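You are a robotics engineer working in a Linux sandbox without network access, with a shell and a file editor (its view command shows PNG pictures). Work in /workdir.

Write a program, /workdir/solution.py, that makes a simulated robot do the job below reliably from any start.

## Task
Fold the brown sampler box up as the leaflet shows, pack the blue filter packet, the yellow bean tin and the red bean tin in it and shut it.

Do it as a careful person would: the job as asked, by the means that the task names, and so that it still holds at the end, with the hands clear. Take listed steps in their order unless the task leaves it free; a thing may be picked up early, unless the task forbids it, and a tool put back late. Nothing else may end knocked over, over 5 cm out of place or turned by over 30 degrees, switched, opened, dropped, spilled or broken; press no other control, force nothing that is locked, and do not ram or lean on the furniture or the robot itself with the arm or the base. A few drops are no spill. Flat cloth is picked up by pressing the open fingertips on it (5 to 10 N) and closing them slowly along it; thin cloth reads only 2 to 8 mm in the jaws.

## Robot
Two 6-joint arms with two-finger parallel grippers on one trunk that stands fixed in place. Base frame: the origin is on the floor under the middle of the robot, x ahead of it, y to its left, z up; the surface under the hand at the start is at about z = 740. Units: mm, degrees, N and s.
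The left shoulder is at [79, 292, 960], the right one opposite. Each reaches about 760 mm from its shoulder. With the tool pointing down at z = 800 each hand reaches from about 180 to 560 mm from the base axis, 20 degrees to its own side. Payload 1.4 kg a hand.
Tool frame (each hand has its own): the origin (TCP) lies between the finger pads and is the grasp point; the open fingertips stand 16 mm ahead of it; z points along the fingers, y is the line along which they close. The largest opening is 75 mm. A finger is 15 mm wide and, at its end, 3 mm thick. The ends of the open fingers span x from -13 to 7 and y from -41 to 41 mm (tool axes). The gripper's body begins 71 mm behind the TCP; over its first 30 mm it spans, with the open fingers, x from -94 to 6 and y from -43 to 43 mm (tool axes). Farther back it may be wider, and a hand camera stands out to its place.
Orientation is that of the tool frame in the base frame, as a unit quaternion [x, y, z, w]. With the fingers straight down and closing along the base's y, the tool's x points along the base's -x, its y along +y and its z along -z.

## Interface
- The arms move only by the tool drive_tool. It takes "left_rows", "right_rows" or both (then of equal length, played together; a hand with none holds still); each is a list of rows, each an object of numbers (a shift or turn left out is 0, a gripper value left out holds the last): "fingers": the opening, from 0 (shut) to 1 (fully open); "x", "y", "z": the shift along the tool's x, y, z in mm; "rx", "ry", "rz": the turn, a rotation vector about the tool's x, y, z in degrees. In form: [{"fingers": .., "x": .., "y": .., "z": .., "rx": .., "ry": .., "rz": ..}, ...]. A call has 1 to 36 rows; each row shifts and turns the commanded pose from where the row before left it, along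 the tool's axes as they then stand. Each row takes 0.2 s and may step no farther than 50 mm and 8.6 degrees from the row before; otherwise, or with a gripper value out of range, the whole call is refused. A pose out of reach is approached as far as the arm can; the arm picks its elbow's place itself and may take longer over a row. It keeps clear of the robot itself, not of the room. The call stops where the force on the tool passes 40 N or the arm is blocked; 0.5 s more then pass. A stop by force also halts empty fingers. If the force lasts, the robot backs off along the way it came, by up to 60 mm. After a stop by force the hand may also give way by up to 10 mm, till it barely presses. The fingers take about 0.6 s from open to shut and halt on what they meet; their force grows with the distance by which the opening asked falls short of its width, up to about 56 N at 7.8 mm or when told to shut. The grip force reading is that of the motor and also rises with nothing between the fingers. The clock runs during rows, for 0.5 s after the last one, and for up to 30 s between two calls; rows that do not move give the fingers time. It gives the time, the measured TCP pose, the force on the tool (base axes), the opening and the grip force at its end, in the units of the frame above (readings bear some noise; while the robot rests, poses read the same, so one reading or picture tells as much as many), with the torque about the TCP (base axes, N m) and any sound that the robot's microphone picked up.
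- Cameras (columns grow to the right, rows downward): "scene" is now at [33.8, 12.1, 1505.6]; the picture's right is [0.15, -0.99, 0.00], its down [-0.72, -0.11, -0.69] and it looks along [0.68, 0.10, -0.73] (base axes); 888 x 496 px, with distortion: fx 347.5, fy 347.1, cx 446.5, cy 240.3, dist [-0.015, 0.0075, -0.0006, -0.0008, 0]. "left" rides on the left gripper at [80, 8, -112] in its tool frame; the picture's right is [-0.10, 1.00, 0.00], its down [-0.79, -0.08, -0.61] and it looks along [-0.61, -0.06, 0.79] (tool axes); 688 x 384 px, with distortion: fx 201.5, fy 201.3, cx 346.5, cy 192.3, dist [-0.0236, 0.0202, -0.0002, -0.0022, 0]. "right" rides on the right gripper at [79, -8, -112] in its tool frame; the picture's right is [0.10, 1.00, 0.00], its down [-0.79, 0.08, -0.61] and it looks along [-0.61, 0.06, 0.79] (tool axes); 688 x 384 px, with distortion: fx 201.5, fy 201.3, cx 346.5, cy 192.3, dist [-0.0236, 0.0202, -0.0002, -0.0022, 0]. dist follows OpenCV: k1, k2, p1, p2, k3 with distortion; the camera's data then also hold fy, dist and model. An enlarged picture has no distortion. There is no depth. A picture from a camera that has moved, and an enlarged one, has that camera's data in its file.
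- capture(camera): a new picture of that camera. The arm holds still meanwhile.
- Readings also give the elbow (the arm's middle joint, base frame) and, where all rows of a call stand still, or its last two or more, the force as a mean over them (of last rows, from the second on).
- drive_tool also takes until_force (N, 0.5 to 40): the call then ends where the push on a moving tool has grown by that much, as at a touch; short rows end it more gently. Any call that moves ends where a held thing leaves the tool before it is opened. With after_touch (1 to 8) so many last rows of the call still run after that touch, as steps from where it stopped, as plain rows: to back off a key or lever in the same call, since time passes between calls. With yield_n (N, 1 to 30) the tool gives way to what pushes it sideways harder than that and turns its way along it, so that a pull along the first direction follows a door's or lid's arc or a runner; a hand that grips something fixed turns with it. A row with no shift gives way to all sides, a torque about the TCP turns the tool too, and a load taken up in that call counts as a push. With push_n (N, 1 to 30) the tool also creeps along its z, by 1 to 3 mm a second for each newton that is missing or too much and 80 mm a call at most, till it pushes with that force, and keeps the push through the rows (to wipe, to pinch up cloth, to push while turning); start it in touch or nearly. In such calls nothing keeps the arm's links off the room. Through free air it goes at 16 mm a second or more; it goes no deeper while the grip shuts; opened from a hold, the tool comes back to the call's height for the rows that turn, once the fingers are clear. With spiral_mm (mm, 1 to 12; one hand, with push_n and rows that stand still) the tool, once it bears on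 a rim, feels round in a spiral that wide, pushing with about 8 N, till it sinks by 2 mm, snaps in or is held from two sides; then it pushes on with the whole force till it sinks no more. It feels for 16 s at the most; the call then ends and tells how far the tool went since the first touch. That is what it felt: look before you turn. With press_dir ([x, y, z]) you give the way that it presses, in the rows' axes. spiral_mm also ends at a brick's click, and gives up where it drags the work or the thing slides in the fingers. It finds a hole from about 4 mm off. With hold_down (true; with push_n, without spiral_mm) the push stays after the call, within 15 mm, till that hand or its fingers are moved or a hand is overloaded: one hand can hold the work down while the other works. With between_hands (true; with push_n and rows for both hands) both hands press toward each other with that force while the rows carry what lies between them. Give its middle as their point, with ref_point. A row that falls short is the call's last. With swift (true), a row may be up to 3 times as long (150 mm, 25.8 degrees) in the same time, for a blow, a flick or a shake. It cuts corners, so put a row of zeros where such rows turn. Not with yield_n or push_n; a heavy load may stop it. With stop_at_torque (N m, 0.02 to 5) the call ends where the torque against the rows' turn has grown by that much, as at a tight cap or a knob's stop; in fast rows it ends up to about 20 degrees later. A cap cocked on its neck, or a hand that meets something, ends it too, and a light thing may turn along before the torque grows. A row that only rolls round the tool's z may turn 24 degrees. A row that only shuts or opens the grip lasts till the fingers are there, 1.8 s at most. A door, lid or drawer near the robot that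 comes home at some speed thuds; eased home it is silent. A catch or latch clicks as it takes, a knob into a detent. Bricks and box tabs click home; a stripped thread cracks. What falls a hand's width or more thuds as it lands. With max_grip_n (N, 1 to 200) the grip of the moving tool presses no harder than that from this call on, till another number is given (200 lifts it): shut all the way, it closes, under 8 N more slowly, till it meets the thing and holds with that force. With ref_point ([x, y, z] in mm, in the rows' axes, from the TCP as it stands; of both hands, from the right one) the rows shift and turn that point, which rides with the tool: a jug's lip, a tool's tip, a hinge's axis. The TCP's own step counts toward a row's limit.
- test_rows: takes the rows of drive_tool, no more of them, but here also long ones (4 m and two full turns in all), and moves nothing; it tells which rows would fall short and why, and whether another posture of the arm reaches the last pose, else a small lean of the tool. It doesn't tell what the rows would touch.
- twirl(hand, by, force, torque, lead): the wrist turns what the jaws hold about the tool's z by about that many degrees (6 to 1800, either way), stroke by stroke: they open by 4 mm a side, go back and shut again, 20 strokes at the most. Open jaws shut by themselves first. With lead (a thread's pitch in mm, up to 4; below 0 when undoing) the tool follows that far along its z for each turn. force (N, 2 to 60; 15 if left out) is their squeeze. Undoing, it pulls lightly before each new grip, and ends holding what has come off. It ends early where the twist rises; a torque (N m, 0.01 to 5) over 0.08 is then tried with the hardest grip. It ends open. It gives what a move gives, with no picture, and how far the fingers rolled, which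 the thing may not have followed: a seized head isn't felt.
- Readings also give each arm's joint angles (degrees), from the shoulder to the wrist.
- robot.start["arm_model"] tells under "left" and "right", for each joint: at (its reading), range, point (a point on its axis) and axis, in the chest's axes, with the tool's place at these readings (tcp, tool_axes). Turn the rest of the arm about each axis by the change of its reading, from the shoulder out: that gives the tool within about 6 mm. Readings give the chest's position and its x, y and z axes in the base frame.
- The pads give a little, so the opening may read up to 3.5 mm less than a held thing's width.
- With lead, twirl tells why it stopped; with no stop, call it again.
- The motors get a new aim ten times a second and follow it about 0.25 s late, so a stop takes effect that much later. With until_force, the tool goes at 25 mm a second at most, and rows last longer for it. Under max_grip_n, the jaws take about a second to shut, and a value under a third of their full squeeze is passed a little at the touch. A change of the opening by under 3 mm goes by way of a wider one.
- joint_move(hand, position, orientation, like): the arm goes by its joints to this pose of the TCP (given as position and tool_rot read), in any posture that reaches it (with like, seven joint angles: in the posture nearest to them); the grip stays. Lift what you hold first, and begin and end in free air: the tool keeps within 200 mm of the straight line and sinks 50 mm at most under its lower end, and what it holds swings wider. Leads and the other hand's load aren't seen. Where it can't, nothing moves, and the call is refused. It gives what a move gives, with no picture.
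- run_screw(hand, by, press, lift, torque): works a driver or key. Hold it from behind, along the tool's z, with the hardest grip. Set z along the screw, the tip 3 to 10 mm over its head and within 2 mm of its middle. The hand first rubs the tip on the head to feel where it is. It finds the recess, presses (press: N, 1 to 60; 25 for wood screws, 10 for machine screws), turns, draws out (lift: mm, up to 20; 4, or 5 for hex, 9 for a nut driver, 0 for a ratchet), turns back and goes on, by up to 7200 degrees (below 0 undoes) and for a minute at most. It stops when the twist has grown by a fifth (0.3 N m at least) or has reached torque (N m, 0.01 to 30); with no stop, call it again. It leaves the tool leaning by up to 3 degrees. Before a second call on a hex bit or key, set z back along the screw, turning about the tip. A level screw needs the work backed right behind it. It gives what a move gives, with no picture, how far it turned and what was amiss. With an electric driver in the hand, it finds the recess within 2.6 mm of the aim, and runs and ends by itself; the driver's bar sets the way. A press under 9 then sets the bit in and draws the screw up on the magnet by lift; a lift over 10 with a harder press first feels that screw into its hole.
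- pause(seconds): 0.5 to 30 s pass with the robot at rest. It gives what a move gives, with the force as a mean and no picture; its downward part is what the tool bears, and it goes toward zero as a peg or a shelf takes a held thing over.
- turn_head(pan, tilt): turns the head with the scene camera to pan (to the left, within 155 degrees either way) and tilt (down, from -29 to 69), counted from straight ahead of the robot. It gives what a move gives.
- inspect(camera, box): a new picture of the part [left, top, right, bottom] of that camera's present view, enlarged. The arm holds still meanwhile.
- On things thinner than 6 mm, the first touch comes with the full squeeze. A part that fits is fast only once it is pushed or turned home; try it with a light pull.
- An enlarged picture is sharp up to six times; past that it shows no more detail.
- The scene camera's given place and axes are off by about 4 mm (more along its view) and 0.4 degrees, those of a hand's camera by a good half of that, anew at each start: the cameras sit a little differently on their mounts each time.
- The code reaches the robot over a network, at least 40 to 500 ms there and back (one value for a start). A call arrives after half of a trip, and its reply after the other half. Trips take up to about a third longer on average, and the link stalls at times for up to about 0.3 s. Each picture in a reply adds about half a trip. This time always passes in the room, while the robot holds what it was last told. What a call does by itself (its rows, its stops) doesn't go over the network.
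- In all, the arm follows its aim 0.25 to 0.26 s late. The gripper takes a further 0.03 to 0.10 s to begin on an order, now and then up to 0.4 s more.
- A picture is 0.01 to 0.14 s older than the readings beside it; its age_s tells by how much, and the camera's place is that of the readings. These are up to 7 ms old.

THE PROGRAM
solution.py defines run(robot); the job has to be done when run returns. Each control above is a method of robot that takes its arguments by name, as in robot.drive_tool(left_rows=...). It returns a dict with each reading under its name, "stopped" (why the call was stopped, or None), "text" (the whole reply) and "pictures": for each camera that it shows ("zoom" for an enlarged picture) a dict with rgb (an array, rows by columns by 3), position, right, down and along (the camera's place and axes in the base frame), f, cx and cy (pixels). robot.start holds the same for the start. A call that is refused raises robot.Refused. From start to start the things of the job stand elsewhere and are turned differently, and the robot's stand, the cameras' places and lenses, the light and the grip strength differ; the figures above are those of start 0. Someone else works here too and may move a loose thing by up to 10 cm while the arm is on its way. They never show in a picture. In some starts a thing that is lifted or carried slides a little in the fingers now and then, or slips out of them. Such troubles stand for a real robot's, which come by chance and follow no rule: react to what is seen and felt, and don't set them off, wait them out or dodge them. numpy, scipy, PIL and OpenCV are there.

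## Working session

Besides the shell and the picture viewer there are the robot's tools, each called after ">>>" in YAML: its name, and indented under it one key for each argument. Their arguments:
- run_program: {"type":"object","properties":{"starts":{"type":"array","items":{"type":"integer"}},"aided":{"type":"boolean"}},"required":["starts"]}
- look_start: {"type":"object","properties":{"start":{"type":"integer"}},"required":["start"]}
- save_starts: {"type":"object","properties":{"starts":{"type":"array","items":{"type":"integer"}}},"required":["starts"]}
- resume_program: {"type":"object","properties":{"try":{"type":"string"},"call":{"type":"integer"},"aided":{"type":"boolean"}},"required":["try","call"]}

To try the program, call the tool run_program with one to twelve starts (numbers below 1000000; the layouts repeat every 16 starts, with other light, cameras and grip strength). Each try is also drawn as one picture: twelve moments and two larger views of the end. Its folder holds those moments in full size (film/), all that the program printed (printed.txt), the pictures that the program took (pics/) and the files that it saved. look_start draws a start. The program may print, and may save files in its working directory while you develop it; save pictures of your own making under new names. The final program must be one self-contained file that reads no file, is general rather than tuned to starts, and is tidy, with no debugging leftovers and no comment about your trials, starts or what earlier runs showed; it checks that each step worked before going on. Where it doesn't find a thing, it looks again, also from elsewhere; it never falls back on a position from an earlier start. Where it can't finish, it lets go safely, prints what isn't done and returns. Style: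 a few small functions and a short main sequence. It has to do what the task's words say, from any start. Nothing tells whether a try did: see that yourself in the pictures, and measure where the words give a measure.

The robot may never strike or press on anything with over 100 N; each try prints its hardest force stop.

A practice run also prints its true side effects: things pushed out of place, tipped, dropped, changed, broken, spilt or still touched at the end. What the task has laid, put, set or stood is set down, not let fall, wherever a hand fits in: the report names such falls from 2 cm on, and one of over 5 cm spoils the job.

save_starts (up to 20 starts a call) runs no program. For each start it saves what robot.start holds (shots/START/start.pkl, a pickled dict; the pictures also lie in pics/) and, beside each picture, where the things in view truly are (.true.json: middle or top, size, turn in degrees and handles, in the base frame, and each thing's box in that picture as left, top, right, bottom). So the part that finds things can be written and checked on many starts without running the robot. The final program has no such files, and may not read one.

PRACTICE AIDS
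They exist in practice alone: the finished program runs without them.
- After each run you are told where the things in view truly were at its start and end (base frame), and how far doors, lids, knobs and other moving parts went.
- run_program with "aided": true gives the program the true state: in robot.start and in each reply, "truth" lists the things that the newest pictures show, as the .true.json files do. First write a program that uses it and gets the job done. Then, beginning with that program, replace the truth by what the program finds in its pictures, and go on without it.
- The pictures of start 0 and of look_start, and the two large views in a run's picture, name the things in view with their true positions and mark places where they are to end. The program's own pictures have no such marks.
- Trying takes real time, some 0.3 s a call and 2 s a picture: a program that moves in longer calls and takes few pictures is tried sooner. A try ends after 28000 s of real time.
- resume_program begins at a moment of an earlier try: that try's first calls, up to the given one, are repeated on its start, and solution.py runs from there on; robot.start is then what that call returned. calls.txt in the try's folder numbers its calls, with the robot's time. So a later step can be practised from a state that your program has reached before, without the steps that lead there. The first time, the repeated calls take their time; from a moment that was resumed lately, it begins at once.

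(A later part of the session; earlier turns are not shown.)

View /workdir/tmp/a.png

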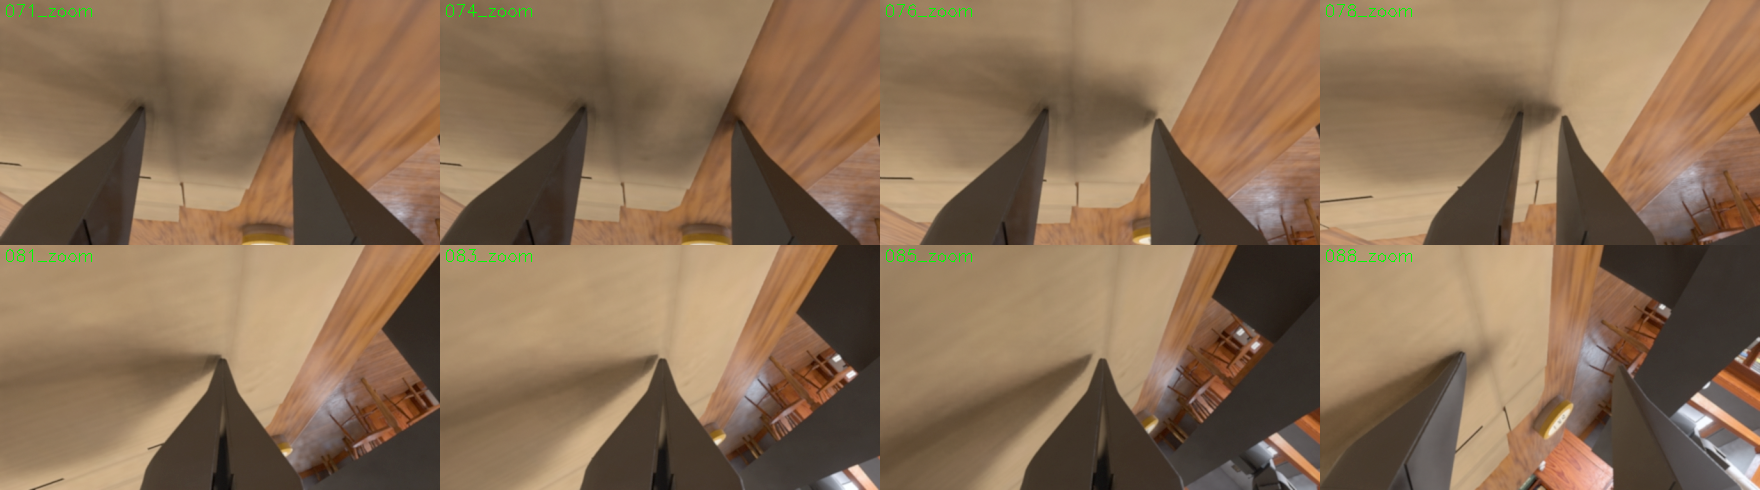

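```bash
cd /workdir; ls; cat lib0.py; cat core0.py
```

```text
build.py
core0.py
e1.py
e2.py
e3.py
lib0.py
pics
runs
shots
solution.py
start0
tmp
vis0.py
import numpy as np, cv2, json, pickle
from scipy.spatial.transform import Rotation as Rot, Slerp
np.set_printoptions(precision=1, suppress=True, linewidth=200)
def pose_of(r, h):
    return np.array(r[h+"_position"], float), Rot.from_quat(r[h+"_tool_rot"])
def rows_between(a, b, n=None, step=30, turn=8):
    (p0,R0),(p1,R1)=a,b
    ang=np.degrees((R0.inv()*R1).magnitude())
    if n is None: n=int(max(1,np.ceil(np.linalg.norm(p1-p0)/step),np.ceil(ang/turn)))
    rv=(R0.inv()*R1).as_rotvec()/n
    rows=[];R=R0
    for i in range(n):
        d=R.inv().apply((p1-p0)/n); w=np.degrees(rv)
        rows.append(dict(x=d[0],y=d[1],z=d[2],rx=w[0],ry=w[1],rz=w[2])); R=R*Rot.from_rotvec(rv)
    return [{k:float(v) for k,v in r.items()} for r in rows]
def frame(z,x):
    z=np.array(z,float);z/=np.linalg.norm(z);x=np.array(x,float);x-=z*(x@z);x/=np.linalg.norm(x)
    return Rot.from_matrix(np.column_stack([x,np.cross(z,x),z]))
def proj(pic,P):
    d=np.asarray(P)-pic['position'];z=d@pic['along']
    return np.stack([d@pic['right']/z*pic['f']+pic['cx'],d@pic['down']/z*pic['f']+pic['cy']],-1)

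SIDE={"left":1,"right":-1}
R0=np.array([[0,0,1],[0,1,0],[-1,0,0.]])
LO=np.array([-148,-88,2,-88,2,-118.]);HI=np.array([173,118,175,88,178,118.])
def rx(a): c,s=np.cos(a),np.sin(a); return np.array([[1,0,0],[0,c,-s],[0,s,c]])
def ry(a): c,s=np.cos(a),np.sin(a); return np.array([[c,0,s],[0,1,0],[-s,0,c]])
def rz(a): c,s=np.cos(a),np.sin(a); return np.array([[c,-s,0],[s,c,0],[0,0,1]])
def fk(h,q,full=False):
    s=SIDE[h];q=np.radians(q)
    A=rz(-s*q[0]);p0=np.array([60,300*s,960.]);p1=p0+A@[20,0,0]
    A1=A@ry(q[1]);p2=p1+A1@[0,0,264]
    A2=A1@ry(q[2]-np.pi/2);p3=p2+A2@[245,0,60]
    A3=A2@ry(q[3]);p4=p3+A3@[74,0,0]
    A4=A3@rz(s*(q[4]-np.pi/2));A5=A4@rx(-s*q[5])
    p=p4+A5@[166.3,0,-44]
    if full: return [p0,p1,p2,p3,p4,p],[A,A1,A2,A3,A4,A5]
    return p,A5@R0
def ik(h,p,R):
    s=SIDE[h];W=p+R@[-44,0,-166.3]-[60,300*s,960]
    phi=np.arctan2(W[1],W[0]);L=rz(-phi)@R@R0.T
    a=np.arcsin(np.clip(L[1,0],-1,1));th=np.arctan2(-L[2,0],L[0,0])
    B=(ry(th)@rz(a)).T@L;b=np.arctan2(B[2,1],B[1,1])
    r=np.hypot(W[0],W[1])-20-74*np.cos(th);z=W[2]+74*np.sin(th)
    d=np.hypot(r,z);l2=np.hypot(245,60)
    c=(d*d-264**2-l2**2)/(2*264*l2)
    if abs(c)>1: return None
    e=np.arccos(c);q1=np.arctan2(r,z)-np.arctan2(l2*np.sin(e),264+l2*np.cos(e));q2=e+np.arctan2(60,245)
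    q=np.degrees([-s*phi,q1,q2,th-q1-q2+np.pi/2,s*a+np.pi/2,-s*b]);q[3]=(q[3]+180)%360-180
    return q
def margin(h,p,R):
    q=ik(h,p,R)
    if q is None: return -99
    return min((q-LO).min(),(HI-q).min(),q[2]-25)
def joints(r,h): return np.delete(r[h+"_joint angles"],2)
from vis0 import *
import time
def axes(h,q):
    P,A=fk(h,q,True);s=SIDE[h]
    return P,A,[np.array([0,0,-s]),A[0][:,1],A[0][:,1],A[0][:,1],s*A[3][:,2],-s*A[4][:,0]]
def grav(h,q):
    P,A,ax=axes(h,q)
    com=[(1.5,(P[1]+P[2])/2,1),(1.0,(P[2]+P[3])/2,2),(.45,P[4],3),(.4,P[4]+A[4]@[30,0,0],4),(.65,P[4]+A[5]@[80,0,-10],5)]
    org=[P[0],P[1],P[2],P[3],P[4],P[4]]
    return np.array([sum(m*9.81*np.cross((c-org[j])/1000,[0,0,-1])@ax[j] for m,c,k in com if k>=j) for j in range(6)])
def Tr(r,h): return T_(Rot.from_quat(r[h+"_tool_rot"]).as_matrix(),r[h+"_position"])
SIG=np.r_[1,1.5,1.5,3,2,2, 15,15,15, 2.3,2.3,2.3,.25,.25,.25]
def true_pose(h,x,q,g=None):
    p,R=fk(h,q+x[:6]+.065*(grav(h,q) if g is None else g));return T_(R,p+x[6:9])
def read_pose(h,x,T):
    q=ik(h,T[:3,3]-x[6:9],T[:3,:3])
    if q is None: raise ValueError("out of reach %s %s"%(h,T[:3,3]))
    q=q-x[:6]-.065*grav(h,q)
    if (q<LO).any() or (q>HI).any(): print("LIMIT",h,q)
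    p,R=fk(h,q);return T_(R,p)
def fit_arm(h,views,x0=np.zeros(15)):
    G=[grav(h,q) for q,_ in views]
    def res(x):
        r=[]
        for (q,Tt),g in zip(views,G):
            T=true_pose(h,x,q,g)@twist(x[9:])
            r.append(np.r_[T[:3,3]-Tt[:3,3],5*np.degrees(Rot.from_matrix(T[:3,:3]@Tt[:3,:3].T).as_rotvec())]/.8)
        return np.r_[np.ravel(r),x/SIG]
    f=least_squares(res,x0,loss='soft_l1',f_scale=2)
    return f.x,np.sqrt((res(f.x)[:-15].reshape(-1,6)**2).mean(0))*.8
def interp(A,B,n):
    rv=Rot.from_matrix(A[:3,:3].T@B[:3,:3]).as_rotvec()
    return [T_(A[:3,:3]@Rot.from_rotvec(rv*t).as_matrix(),A[:3,3]*(1-t)+B[:3,3]*t) for t in np.arange(1,n+1)/n]
def dist(A,B): return np.linalg.norm(A[:3,3]-B[:3,3]),np.degrees(Rot.from_matrix(A[:3,:3].T@B[:3,:3]).magnitude())
def tool(tip,z,x,at=(0,0,16)):
    R=frame(z,x).as_matrix();return T_(R,np.asarray(tip,float)-R@at)
class Bot:
    def __init__(s,robot,state=None):
        s.robot=robot;s.n=0;s.f=open("log.txt","w");s.states={}
        if state: s.__dict__.update(state);s.r=robot.start if "left_position" in robot.start else state["r"];return
        r=s.r=robot.start
        s.cmd={h:Tr(r,h) for h in SIDE};s.x={h:np.zeros(15) for h in SIDE}
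        s.mount={h:inv(Tr(r,h))@cam_T(r["pictures"][h]) for h in SIDE};s.B=None
    def log(s,*a): print(s.n,*a,file=s.f,flush=True)
    def call(s,name,**kw):
        r=getattr(s.robot,name)(**kw);s.n+=1
        if "left_position" in r: s.r={k:v for k,v in r.items() if k!="pictures"}
        s.last=r;return r
    def mark(s,name):
        s.states[name]=pickle.loads(pickle.dumps({k:v for k,v in s.__dict__.items() if k not in("robot","f","states","last","rec")}))
        pickle.dump(s.states,open("states.pkl","wb"));s.log("MARK",name)
    def now(s,h): return true_pose(h,s.x[h],ik(h,Tr(s.r,h)[:3,3],Tr(s.r,h)[:3,:3]))
    def aim(s,h): return true_pose(h,s.x[h],ik(h,s.cmd[h][:3,3],s.cmd[h][:3,:3]))
    def move(s,step=30,turn=8,fingers={},tag="",**kw):
        rows={}
        for h in SIDE:
            way=kw.pop(h,None)
            if way is None and h not in fingers: continue
            if way is None: way=[s.aim(h)]
            if isinstance(way,np.ndarray): way=[way]
            A=s.aim(h);rr=[]
            for Bp in way:
                d,a=dist(A,Bp)
                for T in interp(A,Bp,int(max(1,np.ceil(d/step),np.ceil(a/turn)))):
                    C=read_pose(h,s.x[h],T);D=inv(s.cmd[h])@C;s.cmd[h]=C
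                    rr.append(dict(zip(("x","y","z","rx","ry","rz"),map(float,np.r_[D[:3,3],np.degrees(Rot.from_matrix(D[:3,:3]).as_rotvec())]))))
                A=Bp
            if h in fingers: rr[0]["fingers"]=fingers[h]
            rows[h]=rr
        n=max(map(len,rows.values()))
        for h in rows: rows[h]+=[{}]*(n-len(rows[h]))
        for i in range(0,n,36):
            r=s.call("drive_tool",**{h+"_rows":v[i:i+36] for h,v in rows.items()},**kw)
            for h in rows:
                T=s.now(h);Bi=inv(s.B) if s.B is not None else np.eye(4)
                s.log(tag,h,"tip",ap(Bi@T,[0,0,16]),"err",Bi[:3,:3]@(T[:3,3]-s.aim(h)[:3,3]),"F",Bi[:3,:3]@r[h+"_ft_force"],"w",r[h+"_grip_width"],r["stopped"] or "","")
            odd=[l for l in r["text"].split("\n") if not l.startswith(("t:","left_","right_","chest","head pan","left joints allow","right joints allow"))]
            if odd: s.log("   TEXT",odd)
            s.rec=getattr(s,"rec",[])+[(dict(s.cmd),{k:v for k,v in s.r.items() if k not in("text","truth")})];pickle.dump(s.rec,open("rec.pkl","wb"))
            if r["stopped"]:
                for h in rows: s.cmd[h]=Tr(r,h)
                break
        return r
    def look(s,P=(0,0,20),w=420,tag=""):
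        pic=s.scene;c=project(pic,ap(inv(cam_T(pic))@s.B,P));d=np.linalg.norm(ap(s.B,P)-pic["position"]);w=w/d*pic["f"]
        r=s.call("inspect",camera="scene",box=[int(c[0]-w/2),int(c[1]-w*.28),int(c[0]+w/2),int(c[1]+w*.28)])
        s.tell(r,tag);return r["pictures"]["zoom"]
    def tell(s,r,tag=""):
        if "truth" in r:
            ang={"".join(w[0] for w in t["name"][18:].split())+("f" if "flap" in t["name"] else ""):t["now"] for t in r["truth"] if "now" in t}
            b=[t for t in r["truth"] if t["name"]=="brown sampler box"]
            s.log("   SEE",tag," ".join("%s=%.0f"%kv for kv in sorted(ang.items()) if abs(kv[1])>.6),"| %s %.0f %s"%(ap(inv(s.B),b[0]["centre"]),(b[0]["yaw"]-np.degrees(np.arctan2(s.B[1,0],s.B[0,0])))%360-180,b[0]["tilt"]) if b else "")
def park(h): return tool([250,480*SIDE[h],990],[0,0,-1],[-1,0,0])
def calibrate(b,h,n=10):
    rng=np.random.default_rng(1);views=[];c=b.B[:3,3];D=frame([0,0,-1],[-1,0,0])
    while len(views)<n:
        p=c+[rng.uniform(-130,30),rng.uniform(-100,100)+(60 if h=="left" else -40),rng.uniform(70,170)]
        W=p-[60,300*SIDE[h],0];phi=np.arctan2(W[1],W[0])
        R=Rot.from_euler('z',phi)*Rot.from_euler('xy',[rng.uniform(-35,35),rng.uniform(-40,10)],degrees=True)*D*Rot.from_euler('z',rng.uniform(-80,80),degrees=True)
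        T=T_(R.as_matrix(),p)
        if margin(h,p,T[:3,:3])<10 or ap(T,[-44,0,-166])[0]>c[0]+40 or dist(T,b.cmd[h])[1]>110: continue
        b.move(**{h:T},step=40)
        pic=b.call("capture",camera=h)["pictures"][h];Tt=cam_T(pic)@inv(b.mount[h]);q=ik(h,Tt[:3,3],Tt[:3,:3])
        C,k,e,cov=fit_outline(pic,inv(true_pose(h,b.x[h],q)@twist(b.x[h][9:])@b.mount[h])@b.B)
        if k<80: continue
        views.append((q,b.B@inv(C)@inv(b.mount[h])));b.x[h],rms=fit_arm(h,views,b.x[h])
    b.log("cal",h,b.x[h],rms);b.views=getattr(b,"views",{});b.views[h]=views
def dirv(az,tilt):
    a,t=np.radians([az,tilt]);return np.array([np.cos(a)*np.sin(t),np.sin(a)*np.sin(t),-np.cos(t)])
def hv(az): return dirv(az,90)
def bt(b,tip,z,x,at=(0,0,16)): return b.B@tool(tip,z,x,at)
def peek(b,h,tag="",box=[200,90,490,252]):
    r=b.call("inspect",camera=h,box=box);b.tell(r,tag);return r
def spy(b,h,P,w=110,tag=""):
    T=b.now(h)@twist(b.x[h][9:])@b.mount[h];Pc=ap(inv(T)@b.B,P)
    c=project(dict(f=201.5,cx=346.5,cy=192.3),Pc);w=w/Pc[2]*201.5
    r=b.call("inspect",camera=h,box=[int(c[0]-w/2),int(c[1]-w*.28),int(c[0]+w/2),int(c[1]+w*.28)]);b.tell(r,tag);return r

def pinch_pose(b,org,o,u,z,roll,lean,w,xs,F=None):
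    """org: crease point; o: outward azimuth; inner pad corner at u outward of crease; roll>0 inward; xs: sign of tool x along (k cross o)"""
    o=hv(o);k=np.array([0,0,1.]);c=np.cross(k,o)*xs;t,l=np.radians([roll,lean])
    y=o*np.cos(t)+k*np.sin(t);z0=-k*np.cos(t)+o*np.sin(t)
    zz=z0*np.cos(l)-c*np.sin(l);x=c*np.cos(l)+z0*np.sin(l)
    sy=np.sign(np.cross(zz,x)@y)
    return bt(b,np.r_[org,0]+o*u+k*z,zz,x,at=(5*np.sign(lean),-sy*w/2,16))
```

```bash
cd /workdir; cat vis0.py; cat build.py; cat e1.py; cat e2.py; cat e3.py; cat tmp/mont.py
```

```text
from lib0 import *
from scipy.optimize import least_squares
from scipy.ndimage import map_coordinates, gaussian_filter
HALF=[(0,201.4),(30,201.4),(31.5,204.2),(63,204.2),(64.7,201.4),(81,201.4),(83.5,144.5),(87.6,144.5),(89.8,147.3),(128,147.3),(137.7,127.5),(137.7,88.2),(139.4,88.2),(139.4,-88.2),(137.7,-88.2),(137.7,-127.5),(128,-147.3),(89.8,-147.3),(86.5,-144.6),(82.7,-144.6),(82.7,-150.6),(91,-152.3),(99.7,-158),(108.7,-168),(117.7,-182),(126.7,-199.6),(126.7,-292),(82.7,-309.3),(82.7,-316.5),(77,-316.5),(65.5,-360.6),(0,-360.6)]
OUT=np.array(HALF+[(-x,y) for x,y in HALF[-2:0:-1]],float)
def outline_samples(step=5):
    P=[];N=[]
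    for a,b in zip(OUT,np.roll(OUT,-1,0)):
        L=np.linalg.norm(b-a)
        if L<9: continue
        t=(b-a)/L
        for s in np.linspace(3,L-3,max(2,int(L/step))): P.append(a+t*s);N.append([-t[1],t[0]])
    return np.c_[P,np.full(len(P),2.8)],np.c_[N,np.zeros(len(N))]
def project(pic,Pc):
    x=Pc[...,0]/Pc[...,2];y=Pc[...,1]/Pc[...,2]
    if "dist" in pic:
        k1,k2,p1,p2,k3=pic["dist"];r2=np.minimum(x*x+y*y,9);g=1+k1*r2+k2*r2*r2+k3*r2**3
        x,y=x*g+2*p1*x*y+p2*(r2+2*x*x),y*g+p1*(r2+2*y*y)+2*p2*x*y
    return np.stack([x*pic["f"]+pic["cx"],y*pic.get("fy",pic["f"])+pic["cy"]],-1)
def T_(R,p):
    T=np.eye(4);T[:3,:3]=R;T[:3,3]=p;return T
def cam_T(pic):
    R=np.column_stack([pic["right"],pic["down"],pic["along"]]);u,_,v=np.linalg.svd(R);return T_(u@v,pic["position"])
def ap(T,P): return np.asarray(P)@T[:3,:3].T+T[:3,3]
inv=np.linalg.inv
def twist(v): return T_(Rot.from_rotvec(np.radians(v[3:])).as_matrix(),v[:3])
PIV={"back wall":(0,-91.5),"front wall":(0,91.5),"inner wall":(0,151.5),"left back ear":(113.7,-88.2),"left front ear":(113.7,88.2),"left side":(86.5,0),"lid":(0,-144.5),"right back ear":(-113.7,-88.2),"right front ear":(-113.7,88.2),"right lid wing":(-82,-231.4),"left lid wing":(82,-231.4),"right side":(-86.5,0),"wall top":(0,144.5),"lid flap":(0,-316.5)}
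def true_box(truth):
    A=[];B=[]
    for t in truth:
        n=t["name"][18:]
        if t["name"]=="brown sampler box": A.append((0,0));B.append(t["centre"][:2])
        elif n in PIV: A.append(PIV[n]);B.append(t["pivot"][:2])
    A=np.array(A,float);B=np.array(B,float);a=A-A.mean(0);b=B-B.mean(0)
    psi=np.arctan2((a[:,0]*b[:,1]-a[:,1]*b[:,0]).sum(),(a*b).sum());R=rz(psi)
    return T_(R,np.r_[B.mean(0)-R[:2,:2]@A.mean(0),740])
def fit_outline(pic,C,draw=None):
    """C: box->camera"""
    rgb=pic["rgb"].astype(float);H,W=rgb.shape[:2]
    P,N=outline_samples()
    lg=np.log(gaussian_filter(rgb,(.6,.6,0))+8)
    def samp(uv,im=lg): return np.stack([map_coordinates(im[...,c],[uv[...,1],uv[...,0]],order=1,mode='nearest') for c in range(3)],-1)
    for reach in (22,14,8,4,3):
        Pc=ap(C,P);uv=project(pic,Pc);n=project(pic,ap(C,P+N))-uv;tt=project(pic,ap(C,P+N[:,[1,0,2]]*[1,-1,0]))-uv
        nn=tt[:,::-1]*[1,-1];nn/=np.linalg.norm(nn,axis=1)[:,None];nn*=np.sign((nn*n).sum(1))[:,None]
        ok=(Pc[:,2]>30)&(uv>5).all(1)&(uv[:,0]<W-5)&(uv[:,1]<H-5)&(np.abs(Pc[:,0])<2*Pc[:,2])
        s=np.arange(-reach-3,reach+3.1,.5)
        v=samp(uv[:,None]+s[None,:,None]*nn[:,None],gaussian_filter(rgb,(.5,.5,0)))
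        l=np.log(v+8);red=l[...,0]-l[...,2];gr=l[...,0]-l[...,1]
        g=v[...,1]+v[...,2]
        k=3
        step=(g[:,:-2*k]-g[:,2*k:])/(g[:,:-2*k]+g[:,2*k:]+10)
        i=np.arange(len(s))[k:-k];inn=np.clip(i-5,0,len(s)-1);out=np.clip(i+5,0,len(s)-1)
        good=(red[:,inn]>0.25)&(gr[:,out]>gr[:,inn]+0.04)
        sc=np.where(good,step,0)
        j=sc.argmax(1);best=sc.max(1);ok&=(best>0.08)
        # half-level crossing
        d=np.zeros(len(P))
        for m in np.where(ok)[0]:
            a=j[m]+k;lo=max(a-4,0);hi=min(a+4,len(s)-1);w=np.maximum(g[m,lo:hi]-g[m,lo+1:hi+1],0)**2
            d[m]=(w*(s[lo:hi]+.25)).sum()/max(w.sum(),1e-9)
        tgt=uv+d[:,None]*nn
        def res(x): return ((project(pic,ap(C@twist(x),P[ok]))-tgt[ok])*nn[ok]).sum(1)
        r=least_squares(res,np.zeros(6),loss='cauchy',f_scale=max(.5,reach/8));C=C@twist(r.x)
    e=np.abs(res(np.zeros(6)));
    if draw:
        im=cv2.resize(pic["rgb"][...,::-1],None,fx=2,fy=2)
        for p,o in zip(project(pic,ap(C,P)),ok):
            if np.isfinite(p).all() and np.abs(p).max()<5000: cv2.circle(im,tuple(((p+.25)*2).round().astype(int)),1,(0,255,0) if o else (0,0,255),-1)
        cv2.imwrite(draw,im)
    J=r.jac;cov=inv(J.T@J+1e-9*np.eye(6))*.25
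    return C,int((e<1).sum()),np.median(e),cov
import sys,re,pickle,base64,zlib
# usage: build.py exp.py [run mark]
src=""
for f in ("lib0.py","vis0.py","core0.py",sys.argv[1]):
    src+=re.sub(r"^from (lib0|vis0|core0) import \*\n","",open(f).read(),flags=re.M)+"\n"
st=None
if len(sys.argv)>2:
    st=pickle.load(open(f"runs/{sys.argv[2]}/states.pkl","rb"))[sys.argv[3]];print("resume",sys.argv[2],"call",st["n"])
src+="import base64,zlib\nSTATE=pickle.loads(zlib.decompress(base64.b64decode(%r)))\n"%base64.b64encode(zlib.compress(pickle.dumps(st)))
open("solution.py","w").write(src)
def run(robot):
    b=Bot(robot)
    b.move(left=park("left"),right=park("right"),step=40)
    tr=robot.start["truth"];c=true_box(tr)[:3,3]
    b.call("turn_head",pan=float(np.degrees(np.arctan2(c[1]-30,c[0]))),tilt=62.)
    r=b.call("capture",camera="scene");b.scene={k:v for k,v in r["pictures"]["scene"].items() if k!="rgb"}
    b.B=true_box(tr+r["truth"])
    for h in SIDE:
        b.call("inspect",camera=h,box=[260,130,430,225])
    b.move(fingers={"left":0,"right":0})
    for h in SIDE:
        calibrate(b,h);b.move(**{h:park(h)},step=40)
    b.mark("cal")
def run(robot):
    b=Bot(robot,STATE)
    hold=lambda z:bt(b,[50,65,z],dirv(-75,50),hv(195))
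    b.move(left=hold(60),step=40)
    b.move(left=hold(-12),step=10)
    P=lambda x,z,t=8:bt(b,[x,-50,z],dirv(0,t),hv(-90),at=(0,37.5,16))
    b.move(right=P(-143,60),step=40,fingers={"right":1})
    for z in (4,0,-2): b.move(right=P(-142.5,z),step=10,tag="z%d"%z)
    for x in (-138,-134,-130,-126): b.move(right=P(x,-1.5),step=3,tag="x%d"%x)
    peek(b,"right")
    b.mark("edge")
    for x,z in ((-126,4),(-125,10),(-122,18)):
        b.move(right=P(x,z),step=2,tag="up");peek(b,"right")
    for a in (60,90,110,130):
        r=40;t=np.radians(a)
        b.move(right=P(-86.5-r*np.cos(t)-1.5*np.sin(t),1.5+r*np.sin(t)),step=5,tag="a%d"%a);peek(b,"right")
        b.move(right=P(-86.5-r*np.cos(t-1)-10,1.5+r*np.sin(t-1)+6),step=5,tag="back");peek(b,"right")
def run(robot):
    b=Bot(robot,STATE)
    P=lambda u,z,t,w:pinch_pose(b,(-86.5,0),180,u,z,t,25,w,1)
    b.move(right=P(-13,60,-2.5,75),step=30,fingers={"right":1})
    S=lambda:peek(b,"right")
    for z in (5,2,-1,-4,-7): b.move(right=P(-13,z,-2.5,75),step=10)
    S()
    b.mark("down")
    b.move(fingers={"right":0},max_grip_n=8.);b.log("grip",b.r["right_grip_force"]);S()
    b.mark("edge")
    for t in (5,15,25,35,45):
        b.move(right=P(-3,-7-t/10,t,55),step=3,turn=2,tag="t%d"%t);b.log("grip",b.r["right_grip_force"]);S()
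    b.mark("rolled")
    b.move(fingers={"right":1});S()
import cv2, numpy as np, sys
cols=int(sys.argv[1]); w=int(sys.argv[2])
ims=[]
for f in sys.argv[3:]:
    i=cv2.imread(f); i=cv2.resize(i,(w,int(w*0.5586)),interpolation=cv2.INTER_AREA)
    g=np.clip((i/255.)**0.75*255,0,255).astype('u1')
    cv2.putText(g,f.split('/')[-1][:-4],(4,16),0,.55,(0,255,0),1); ims.append(g)
while len(ims)%cols: ims.append(ims[0]*0)
cv2.imwrite('/workdir/tmp/a.png',np.vstack([np.hstack(ims[i:i+cols]) for i in range(0,len(ims),cols)]))
```

View /workdir/start0/pics/000_scene.png

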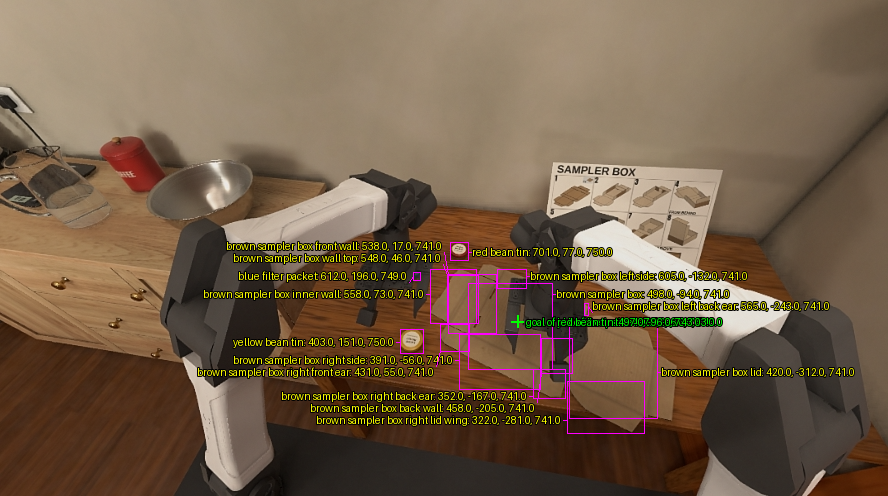

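```bash
cd /workdir; ls runs; ls runs/011_start6 runs/011_start6/pics runs/011_start6/film; cat runs/011_start6/log.txt; cat runs/011_start6/printed.txt | head -50; ls pics; python3 -c "
import json;d=json.load(open('shots/6/pics/000_scene.true.json'))
for t in (d if isinstance(d,list) else d.get('things',d)): print(t)
" | cut -c1-400
```

```text
002_start0
003_start0
004_start0
005_start0
005_start4
006_start6
007_start6
008_start6
009_start6
010_start6
011_start6
012_start6
runs/011_start6:
calls.txt
film
film.png
log.txt
pics
printed.txt
solution.py
states.pkl

runs/011_start6/film:
00_73s.png
01_73s.png
02_80s.png
03_80s.png
04_86s.png
05_86s.png
06_91s.png
07_91s.png
08_97s.png
09_97s.png
10_99s.png
11_99s.png

runs/011_start6/pics:
066_zoom.json
066_zoom.png
068_zoom.json
068_zoom.png
071_zoom.json
071_zoom.png
073_zoom.json
073_zoom.png
075_zoom.json
075_zoom.png
078_zoom.json
078_zoom.png
080_zoom.json
080_zoom.png
083_zoom.json
083_zoom.png
085_zoom.json
085_zoom.png
49  left tip [-98.9 166.4 124.8] err [ -4.3  16.1 111.1] F [-3.2  1.2 -1.4] w 75.1  
49  right tip [-108.    -1.4   58.6] err [-0.4 -1.3  0.9] F [-1.2 -3.2  0.9] w 75.0  
49    TEXT ['left hand out of reach, approached as far as the arm can: row 16 (row 16: the arm would meet the other arm; short by 15.0 mm and 3.0 degrees)']
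50  right tip [-108.4   -1.1   -0.1] err [-0.9 -0.9  5.3] F [-1.   0.6 17.7] w 74.9  
51    SEE  bw=-0 fw=-0 iw=-0 lbe=0 lfe=-0 ls=0 rbe=0 rfe=-0 rlw=0 rs=0 wt=-0 | [-0.2  0.4  1. ] 0 0
51 MARK down
52 w62 right tip [-112.    -1.4   -0.7] err [-4.2 -1.3  4.7] F [-1.2  3.5 18. ] w 62.9  
52 grip 3.5
53    SEE  bw=0 fw=0 iw=-0 lbe=0 lfe=-0 ls=-0 rbe=0 rfe=0 rlw=0 rs=0 wt=-0 | [-2.2  0.3  1. ] 0 0
54 w58 right tip [-111.5   -1.7   -0.7] err [-3.7 -1.5  4.7] F [-3.1  1.5 15.7] w 59.1  
54 grip 5.8
55    SEE  bw=0 fw=0 iw=-0 lbe=0 lfe=-0 ls=-0 rbe=0 rfe=0 rlw=0 rs=-0 wt=-0 | [-3.2  0.2  1. ] 0 0
56 w54 right tip [-112.2   -1.4   -0.6] err [-4.3 -1.2  4.9] F [-2.7  1.5 15.1] w 55.5  
56 grip 9.9
57    SEE  bw=0 fw=0 iw=-0 lbe=0 lfe=-0 ls=-0 rbe=0 rfe=0 rlw=0 rs=0 wt=-0 | [-2.2  0.3  1. ] 0 0
57 MARK edge
58 t0 right tip [-111.4   -1.6    0.9] err [-3.7 -1.5  4. ] F [-5.   1.  10.3] w 55.5  
58 grip 9.4
59    SEE  bw=0 fw=0 iw=-0 lbe=0 lfe=-0 ls=-0 rbe=0 rfe=0 rlw=0 rs=4 wt=-0 | [-2.2  0.3  1. ] 0 0
60 t-4 right tip [-111.4   -1.7    3.3] err [-3.7 -1.6  4.4] F [-4.8  0.3  8.9] w 55.3  
60 grip 7.5
61    SEE  bw=0 fw=0 iw=-0 lbe=0 lfe=-0 ls=-0 rbe=0 rfe=0 rlw=0 rs=8 wt=-0 | [-2.2  0.3  1. ] 0 0
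62 t-10 right tip [-111.    -1.6    5.9] err [-3.7 -1.4  4.3] F [-5.2  0.9  8.1] w 55.0  
62 grip 6.0
63    SEE  bw=0 fw=0 iw=-0 lbe=0 lfe=-0 ls=0 rbe=0 rfe=0 rlw=0 rs=14 wt=-0 | [-2.2 -0.7  1. ] 0 0
64 t-20 right tip [-110.1   -2.    11.6] err [-3.9 -1.9  5.3] F [-3.1  0.   6.5] w 53.6  
64 grip 0.0
65    SEE  bw=0 fw=0 iw=-0 lbe=0 lfe=-0 ls=0 rbe=0 rfe=0 rlw=0 rs=1 wt=-0 | [-2.2 -0.7  1. ] 0 0
66  right tip [-117.3   -1.6   15.4] err [-10.6  -1.6   9. ] F [ 0.6  2.9 12.3] w 74.1  
67    SEE  bw=0 fw=0 iw=-0 lbe=0 lfe=-0 ls=0 rbe=0 rfe=0 rlw=0 rs=1 wt=-0 | [-2.2 -0.7  1. ] 0 0
{'name': 'brown sampler box', 'centre': [429.0, -128.0, 741.0], 'size': [173.0, 183.0, 3.0], 'yaw': 177.0, 'tilt': 0, 'foot_top_z': [740.0, 743.0], 'box': [480, 213, 560, 288]}
{'name': 'blue filter packet', 'centre': [647.0, -15.0, 749.0], 'size': [52.0, 72.0, 18.0], 'yaw': -3.0, 'tilt': 0, 'foot_top_z': [740.0, 758.0], 'box': [467, 162, 496, 184]}
{'name': 'brown sampler box inside', 'top': [429.0, -130.0, 743.0], 'size': [146.0, 146.0], 'yaw': 177.0}
{'name': 'yellow bean tin', 'centre': [262.0, 92.0, 750.0], 'size': [54.0, 54.0, 20.0], 'yaw': 103.0, 'tilt': 0, 'foot_top_z': [740.0, 760.0], 'box': [408, 288, 433, 315]}
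{'name': 'red bean tin', 'centre': [657.0, 79.0, 750.0], 'size': [54.0, 54.0, 20.0], 'yaw': -140.0, 'tilt': 0, 'foot_top_z': [740.0, 760.0], 'box': [445, 157, 457, 176]}
{'name': 'brown sampler box right side', 'centre': [316.0, -122.0, 741.0], 'moves': 'turns', 'axis': [0.06, 1.0, 0.0], 'pivot': [343.0, -123.0, 741.0], 'now': 0.0, 'shut_open': [90.0, 0.0], 'box': [477, 274, 558, 309]}
{'name': 'brown sampler box right back ear', 'centre': [310.0, -239.0, 741.0], 'handles': [[313.0, -262.0, 741.0]], 'moves': 'turns', 'axis': [-1.0, 0.06, 0.0], 'pivot': [311.0, -210.0, 741.0], 'now': 0.0, 'shut_open': [90.0, 0.0], 'box': [557, 287, 584, 311]}
{'name': 'brown sampler box back wall', 'centre': [423.0, -246.0, 741.0], 'moves': 'turns', 'axis': [-1.0, 0.06, 0.0], 'pivot': [424.0, -220.0, 741.0], 'now': -0.0, 'shut_open': [90.0, 0.0], 'box': [559, 224, 583, 291]}
{'name': 'brown sampler box right front ear', 'centre': [323.0, -5.0, 741.0], 'handles': [[329.0, 18.0, 741.0]], 'moves': 'turns', 'axis': [1.0, -0.06, 0.0], 'pivot': [321.0, -34.0, 741.0], 'now': -0.0, 'shut_open': [90.0, 0.0], 'box': [452, 271, 481, 295]}
{'name': 'brown sampler box front wall', 'centre': [436.0, -10.0, 741.0], 'moves': 'turns', 'axis': [1.0, -0.06, 0.0], 'pivot': [434.0, -37.0, 741.0], 'now': -0.0, 'shut_open': [90.0, 0.0], 'box': [456, 210, 488, 274]}
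{'name': 'brown sampler box left side', 'centre': [542.0, -135.0, 741.0], 'moves': 'turns', 'axis': [-0.06, -1.0, 0.0], 'pivot': [516.0, -133.0, 741.0], 'now': 0.0, 'shut_open': [90.0, 0.0], 'box': [489, 197, 559, 224]}
{'name': 'brown sampler box left back ear', 'centre': [535.0, -252.0, 741.0], 'handles': [[524.0, -274.0, 741.0]], 'moves': 'turns', 'axis': [-1.0, 0.06, 0.0], 'pivot': [538.0, -223.0, 741.0], 'now': 0.0, 'shut_open': [90.0, 0.0], 'box': [559, 207, 583, 226]}
{'name': 'brown sampler box right lid wing', 'centre': [313.0, -357.0, 741.0], 'handles': [[296.0, -368.0, 741.0]], 'moves': 'turns', 'axis': [0.06, 1.0, 0.0], 'pivot': [334.0, -355.0, 741.0], 'now': 0.0, 'shut_open': [90.0, 0.0], 'box': [585, 289, 657, 319]}
{'name': 'brown sampler box inner wall', 'centre': [439.0, 49.0, 741.0], 'handles': [[440.0, 67.0, 741.0]], 'moves': 'turns', 'axis': [1.0, -0.06, 0.0], 'pivot': [438.0, 23.0, 741.0], 'now': -0.0, 'shut_open': [90.0, 0.0], 'box': [433, 209, 465, 269]}
{'name': 'brown sampler box wall top', 'centre': [438.0, 20.0, 741.0], 'moves': 'turns', 'axis': [1.0, -0.06, 0.0], 'pivot': [437.0, 16.0, 741.0], 'now': -0.0, 'shut_open': [90.0, 0.0], 'box': [454, 210, 467, 269]}
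{'name': 'brown sampler box lid', 'centre': [416.0, -359.0, 741.0], 'moves': 'turns', 'axis': [-1.0, 0.06, 0.0], 'pivot': [421.0, -273.0, 741.0], 'now': 0.0, 'shut_open': [90.0, 0.0], 'box': [582, 233, 660, 302]}
```

```bash
cd /workdir; ls pics tmp runs/002_start0/pics runs/003_start0/pics runs/004_start0/pics runs/005_start0/pics | head -150
```

```text
pics:

runs/002_start0/pics:
000_left.json
000_left.png
000_right.json
000_right.png
000_scene.json
000_scene.png
002_scene.json
002_scene.png
003_zoom.json
003_zoom.png
005_scene.json
005_scene.png
007_scene.json
007_scene.png
008_zoom.json
008_zoom.png

runs/003_start0/pics:
000_left.json
000_left.png
000_right.json
000_right.png
000_scene.json
000_scene.png
002_zoom.json
002_zoom.png
003_zoom.json
003_zoom.png
004_zoom.json
004_zoom.png
005_zoom.json
005_zoom.png
006_zoom.json
006_zoom.png
009_zoom.json
009_zoom.png
010_zoom.json
010_zoom.png
011_zoom.json
011_zoom.png
012_zoom.json
012_zoom.png

runs/004_start0/pics:
000_left.json
000_left.png
000_right.json
000_right.png
000_scene.json
000_scene.png
033_scene.json
033_scene.png
034_zoom.json
034_zoom.png
037_scene.json
037_scene.png
038_zoom.json
038_zoom.png
039_scene.json
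039_scene.png
040_zoom.json
040_zoom.png
042_scene.json
042_scene.png
043_zoom.json
043_zoom.png
044_right.json
044_right.png

runs/005_start0/pics:
000_left.json
000_left.png
000_right.json
000_right.png
000_scene.json
000_scene.png
005_zoom.json
005_zoom.png
007_right.json
007_right.png
010_right.json
010_right.png
012_right.json
012_right.png
015_right.json
015_right.png
017_right.json
017_right.png
019_right.json
019_right.png
022_right.json
022_right.png
024_right.json
024_right.png
027_right.json
027_right.png
029_right.json
029_right.png
031_right.json
031_right.png
034_right.json
034_right.png
036_right.json
036_right.png
039_right.json
039_right.png
041_right.json
041_right.png
044_right.json
044_right.png
046_right.json
046_right.png
049_right.json
049_right.png
051_right.json
051_right.png
053_right.json
053_right.png
057_left.json
057_left.png
060_left.json
060_left.png
062_left.json
062_left.png
065_left.json
065_left.png
067_left.json
067_left.png
070_left.json
070_left.png
072_left.json
072_left.png
074_left.json
074_left.png
077_left.json
077_left.png
079_left.json
079_left.png
082_left.json
082_left.png
084_left.json
084_left.png
087_left.json
087_left.png
089_left.json
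089_left.png
092_left.json
```

```bash
cd /workdir; python3 tmp/mont.py 2 800 runs/003_start0/pics/002_zoom.png runs/003_start0/pics/003_zoom.png runs/003_start0/pics/004_zoom.png runs/003_start0/pics/005_zoom.png runs/003_start0/pics/006_zoom.png runs/002_start0/pics/003_zoom.png
```

```text
(no output)
```

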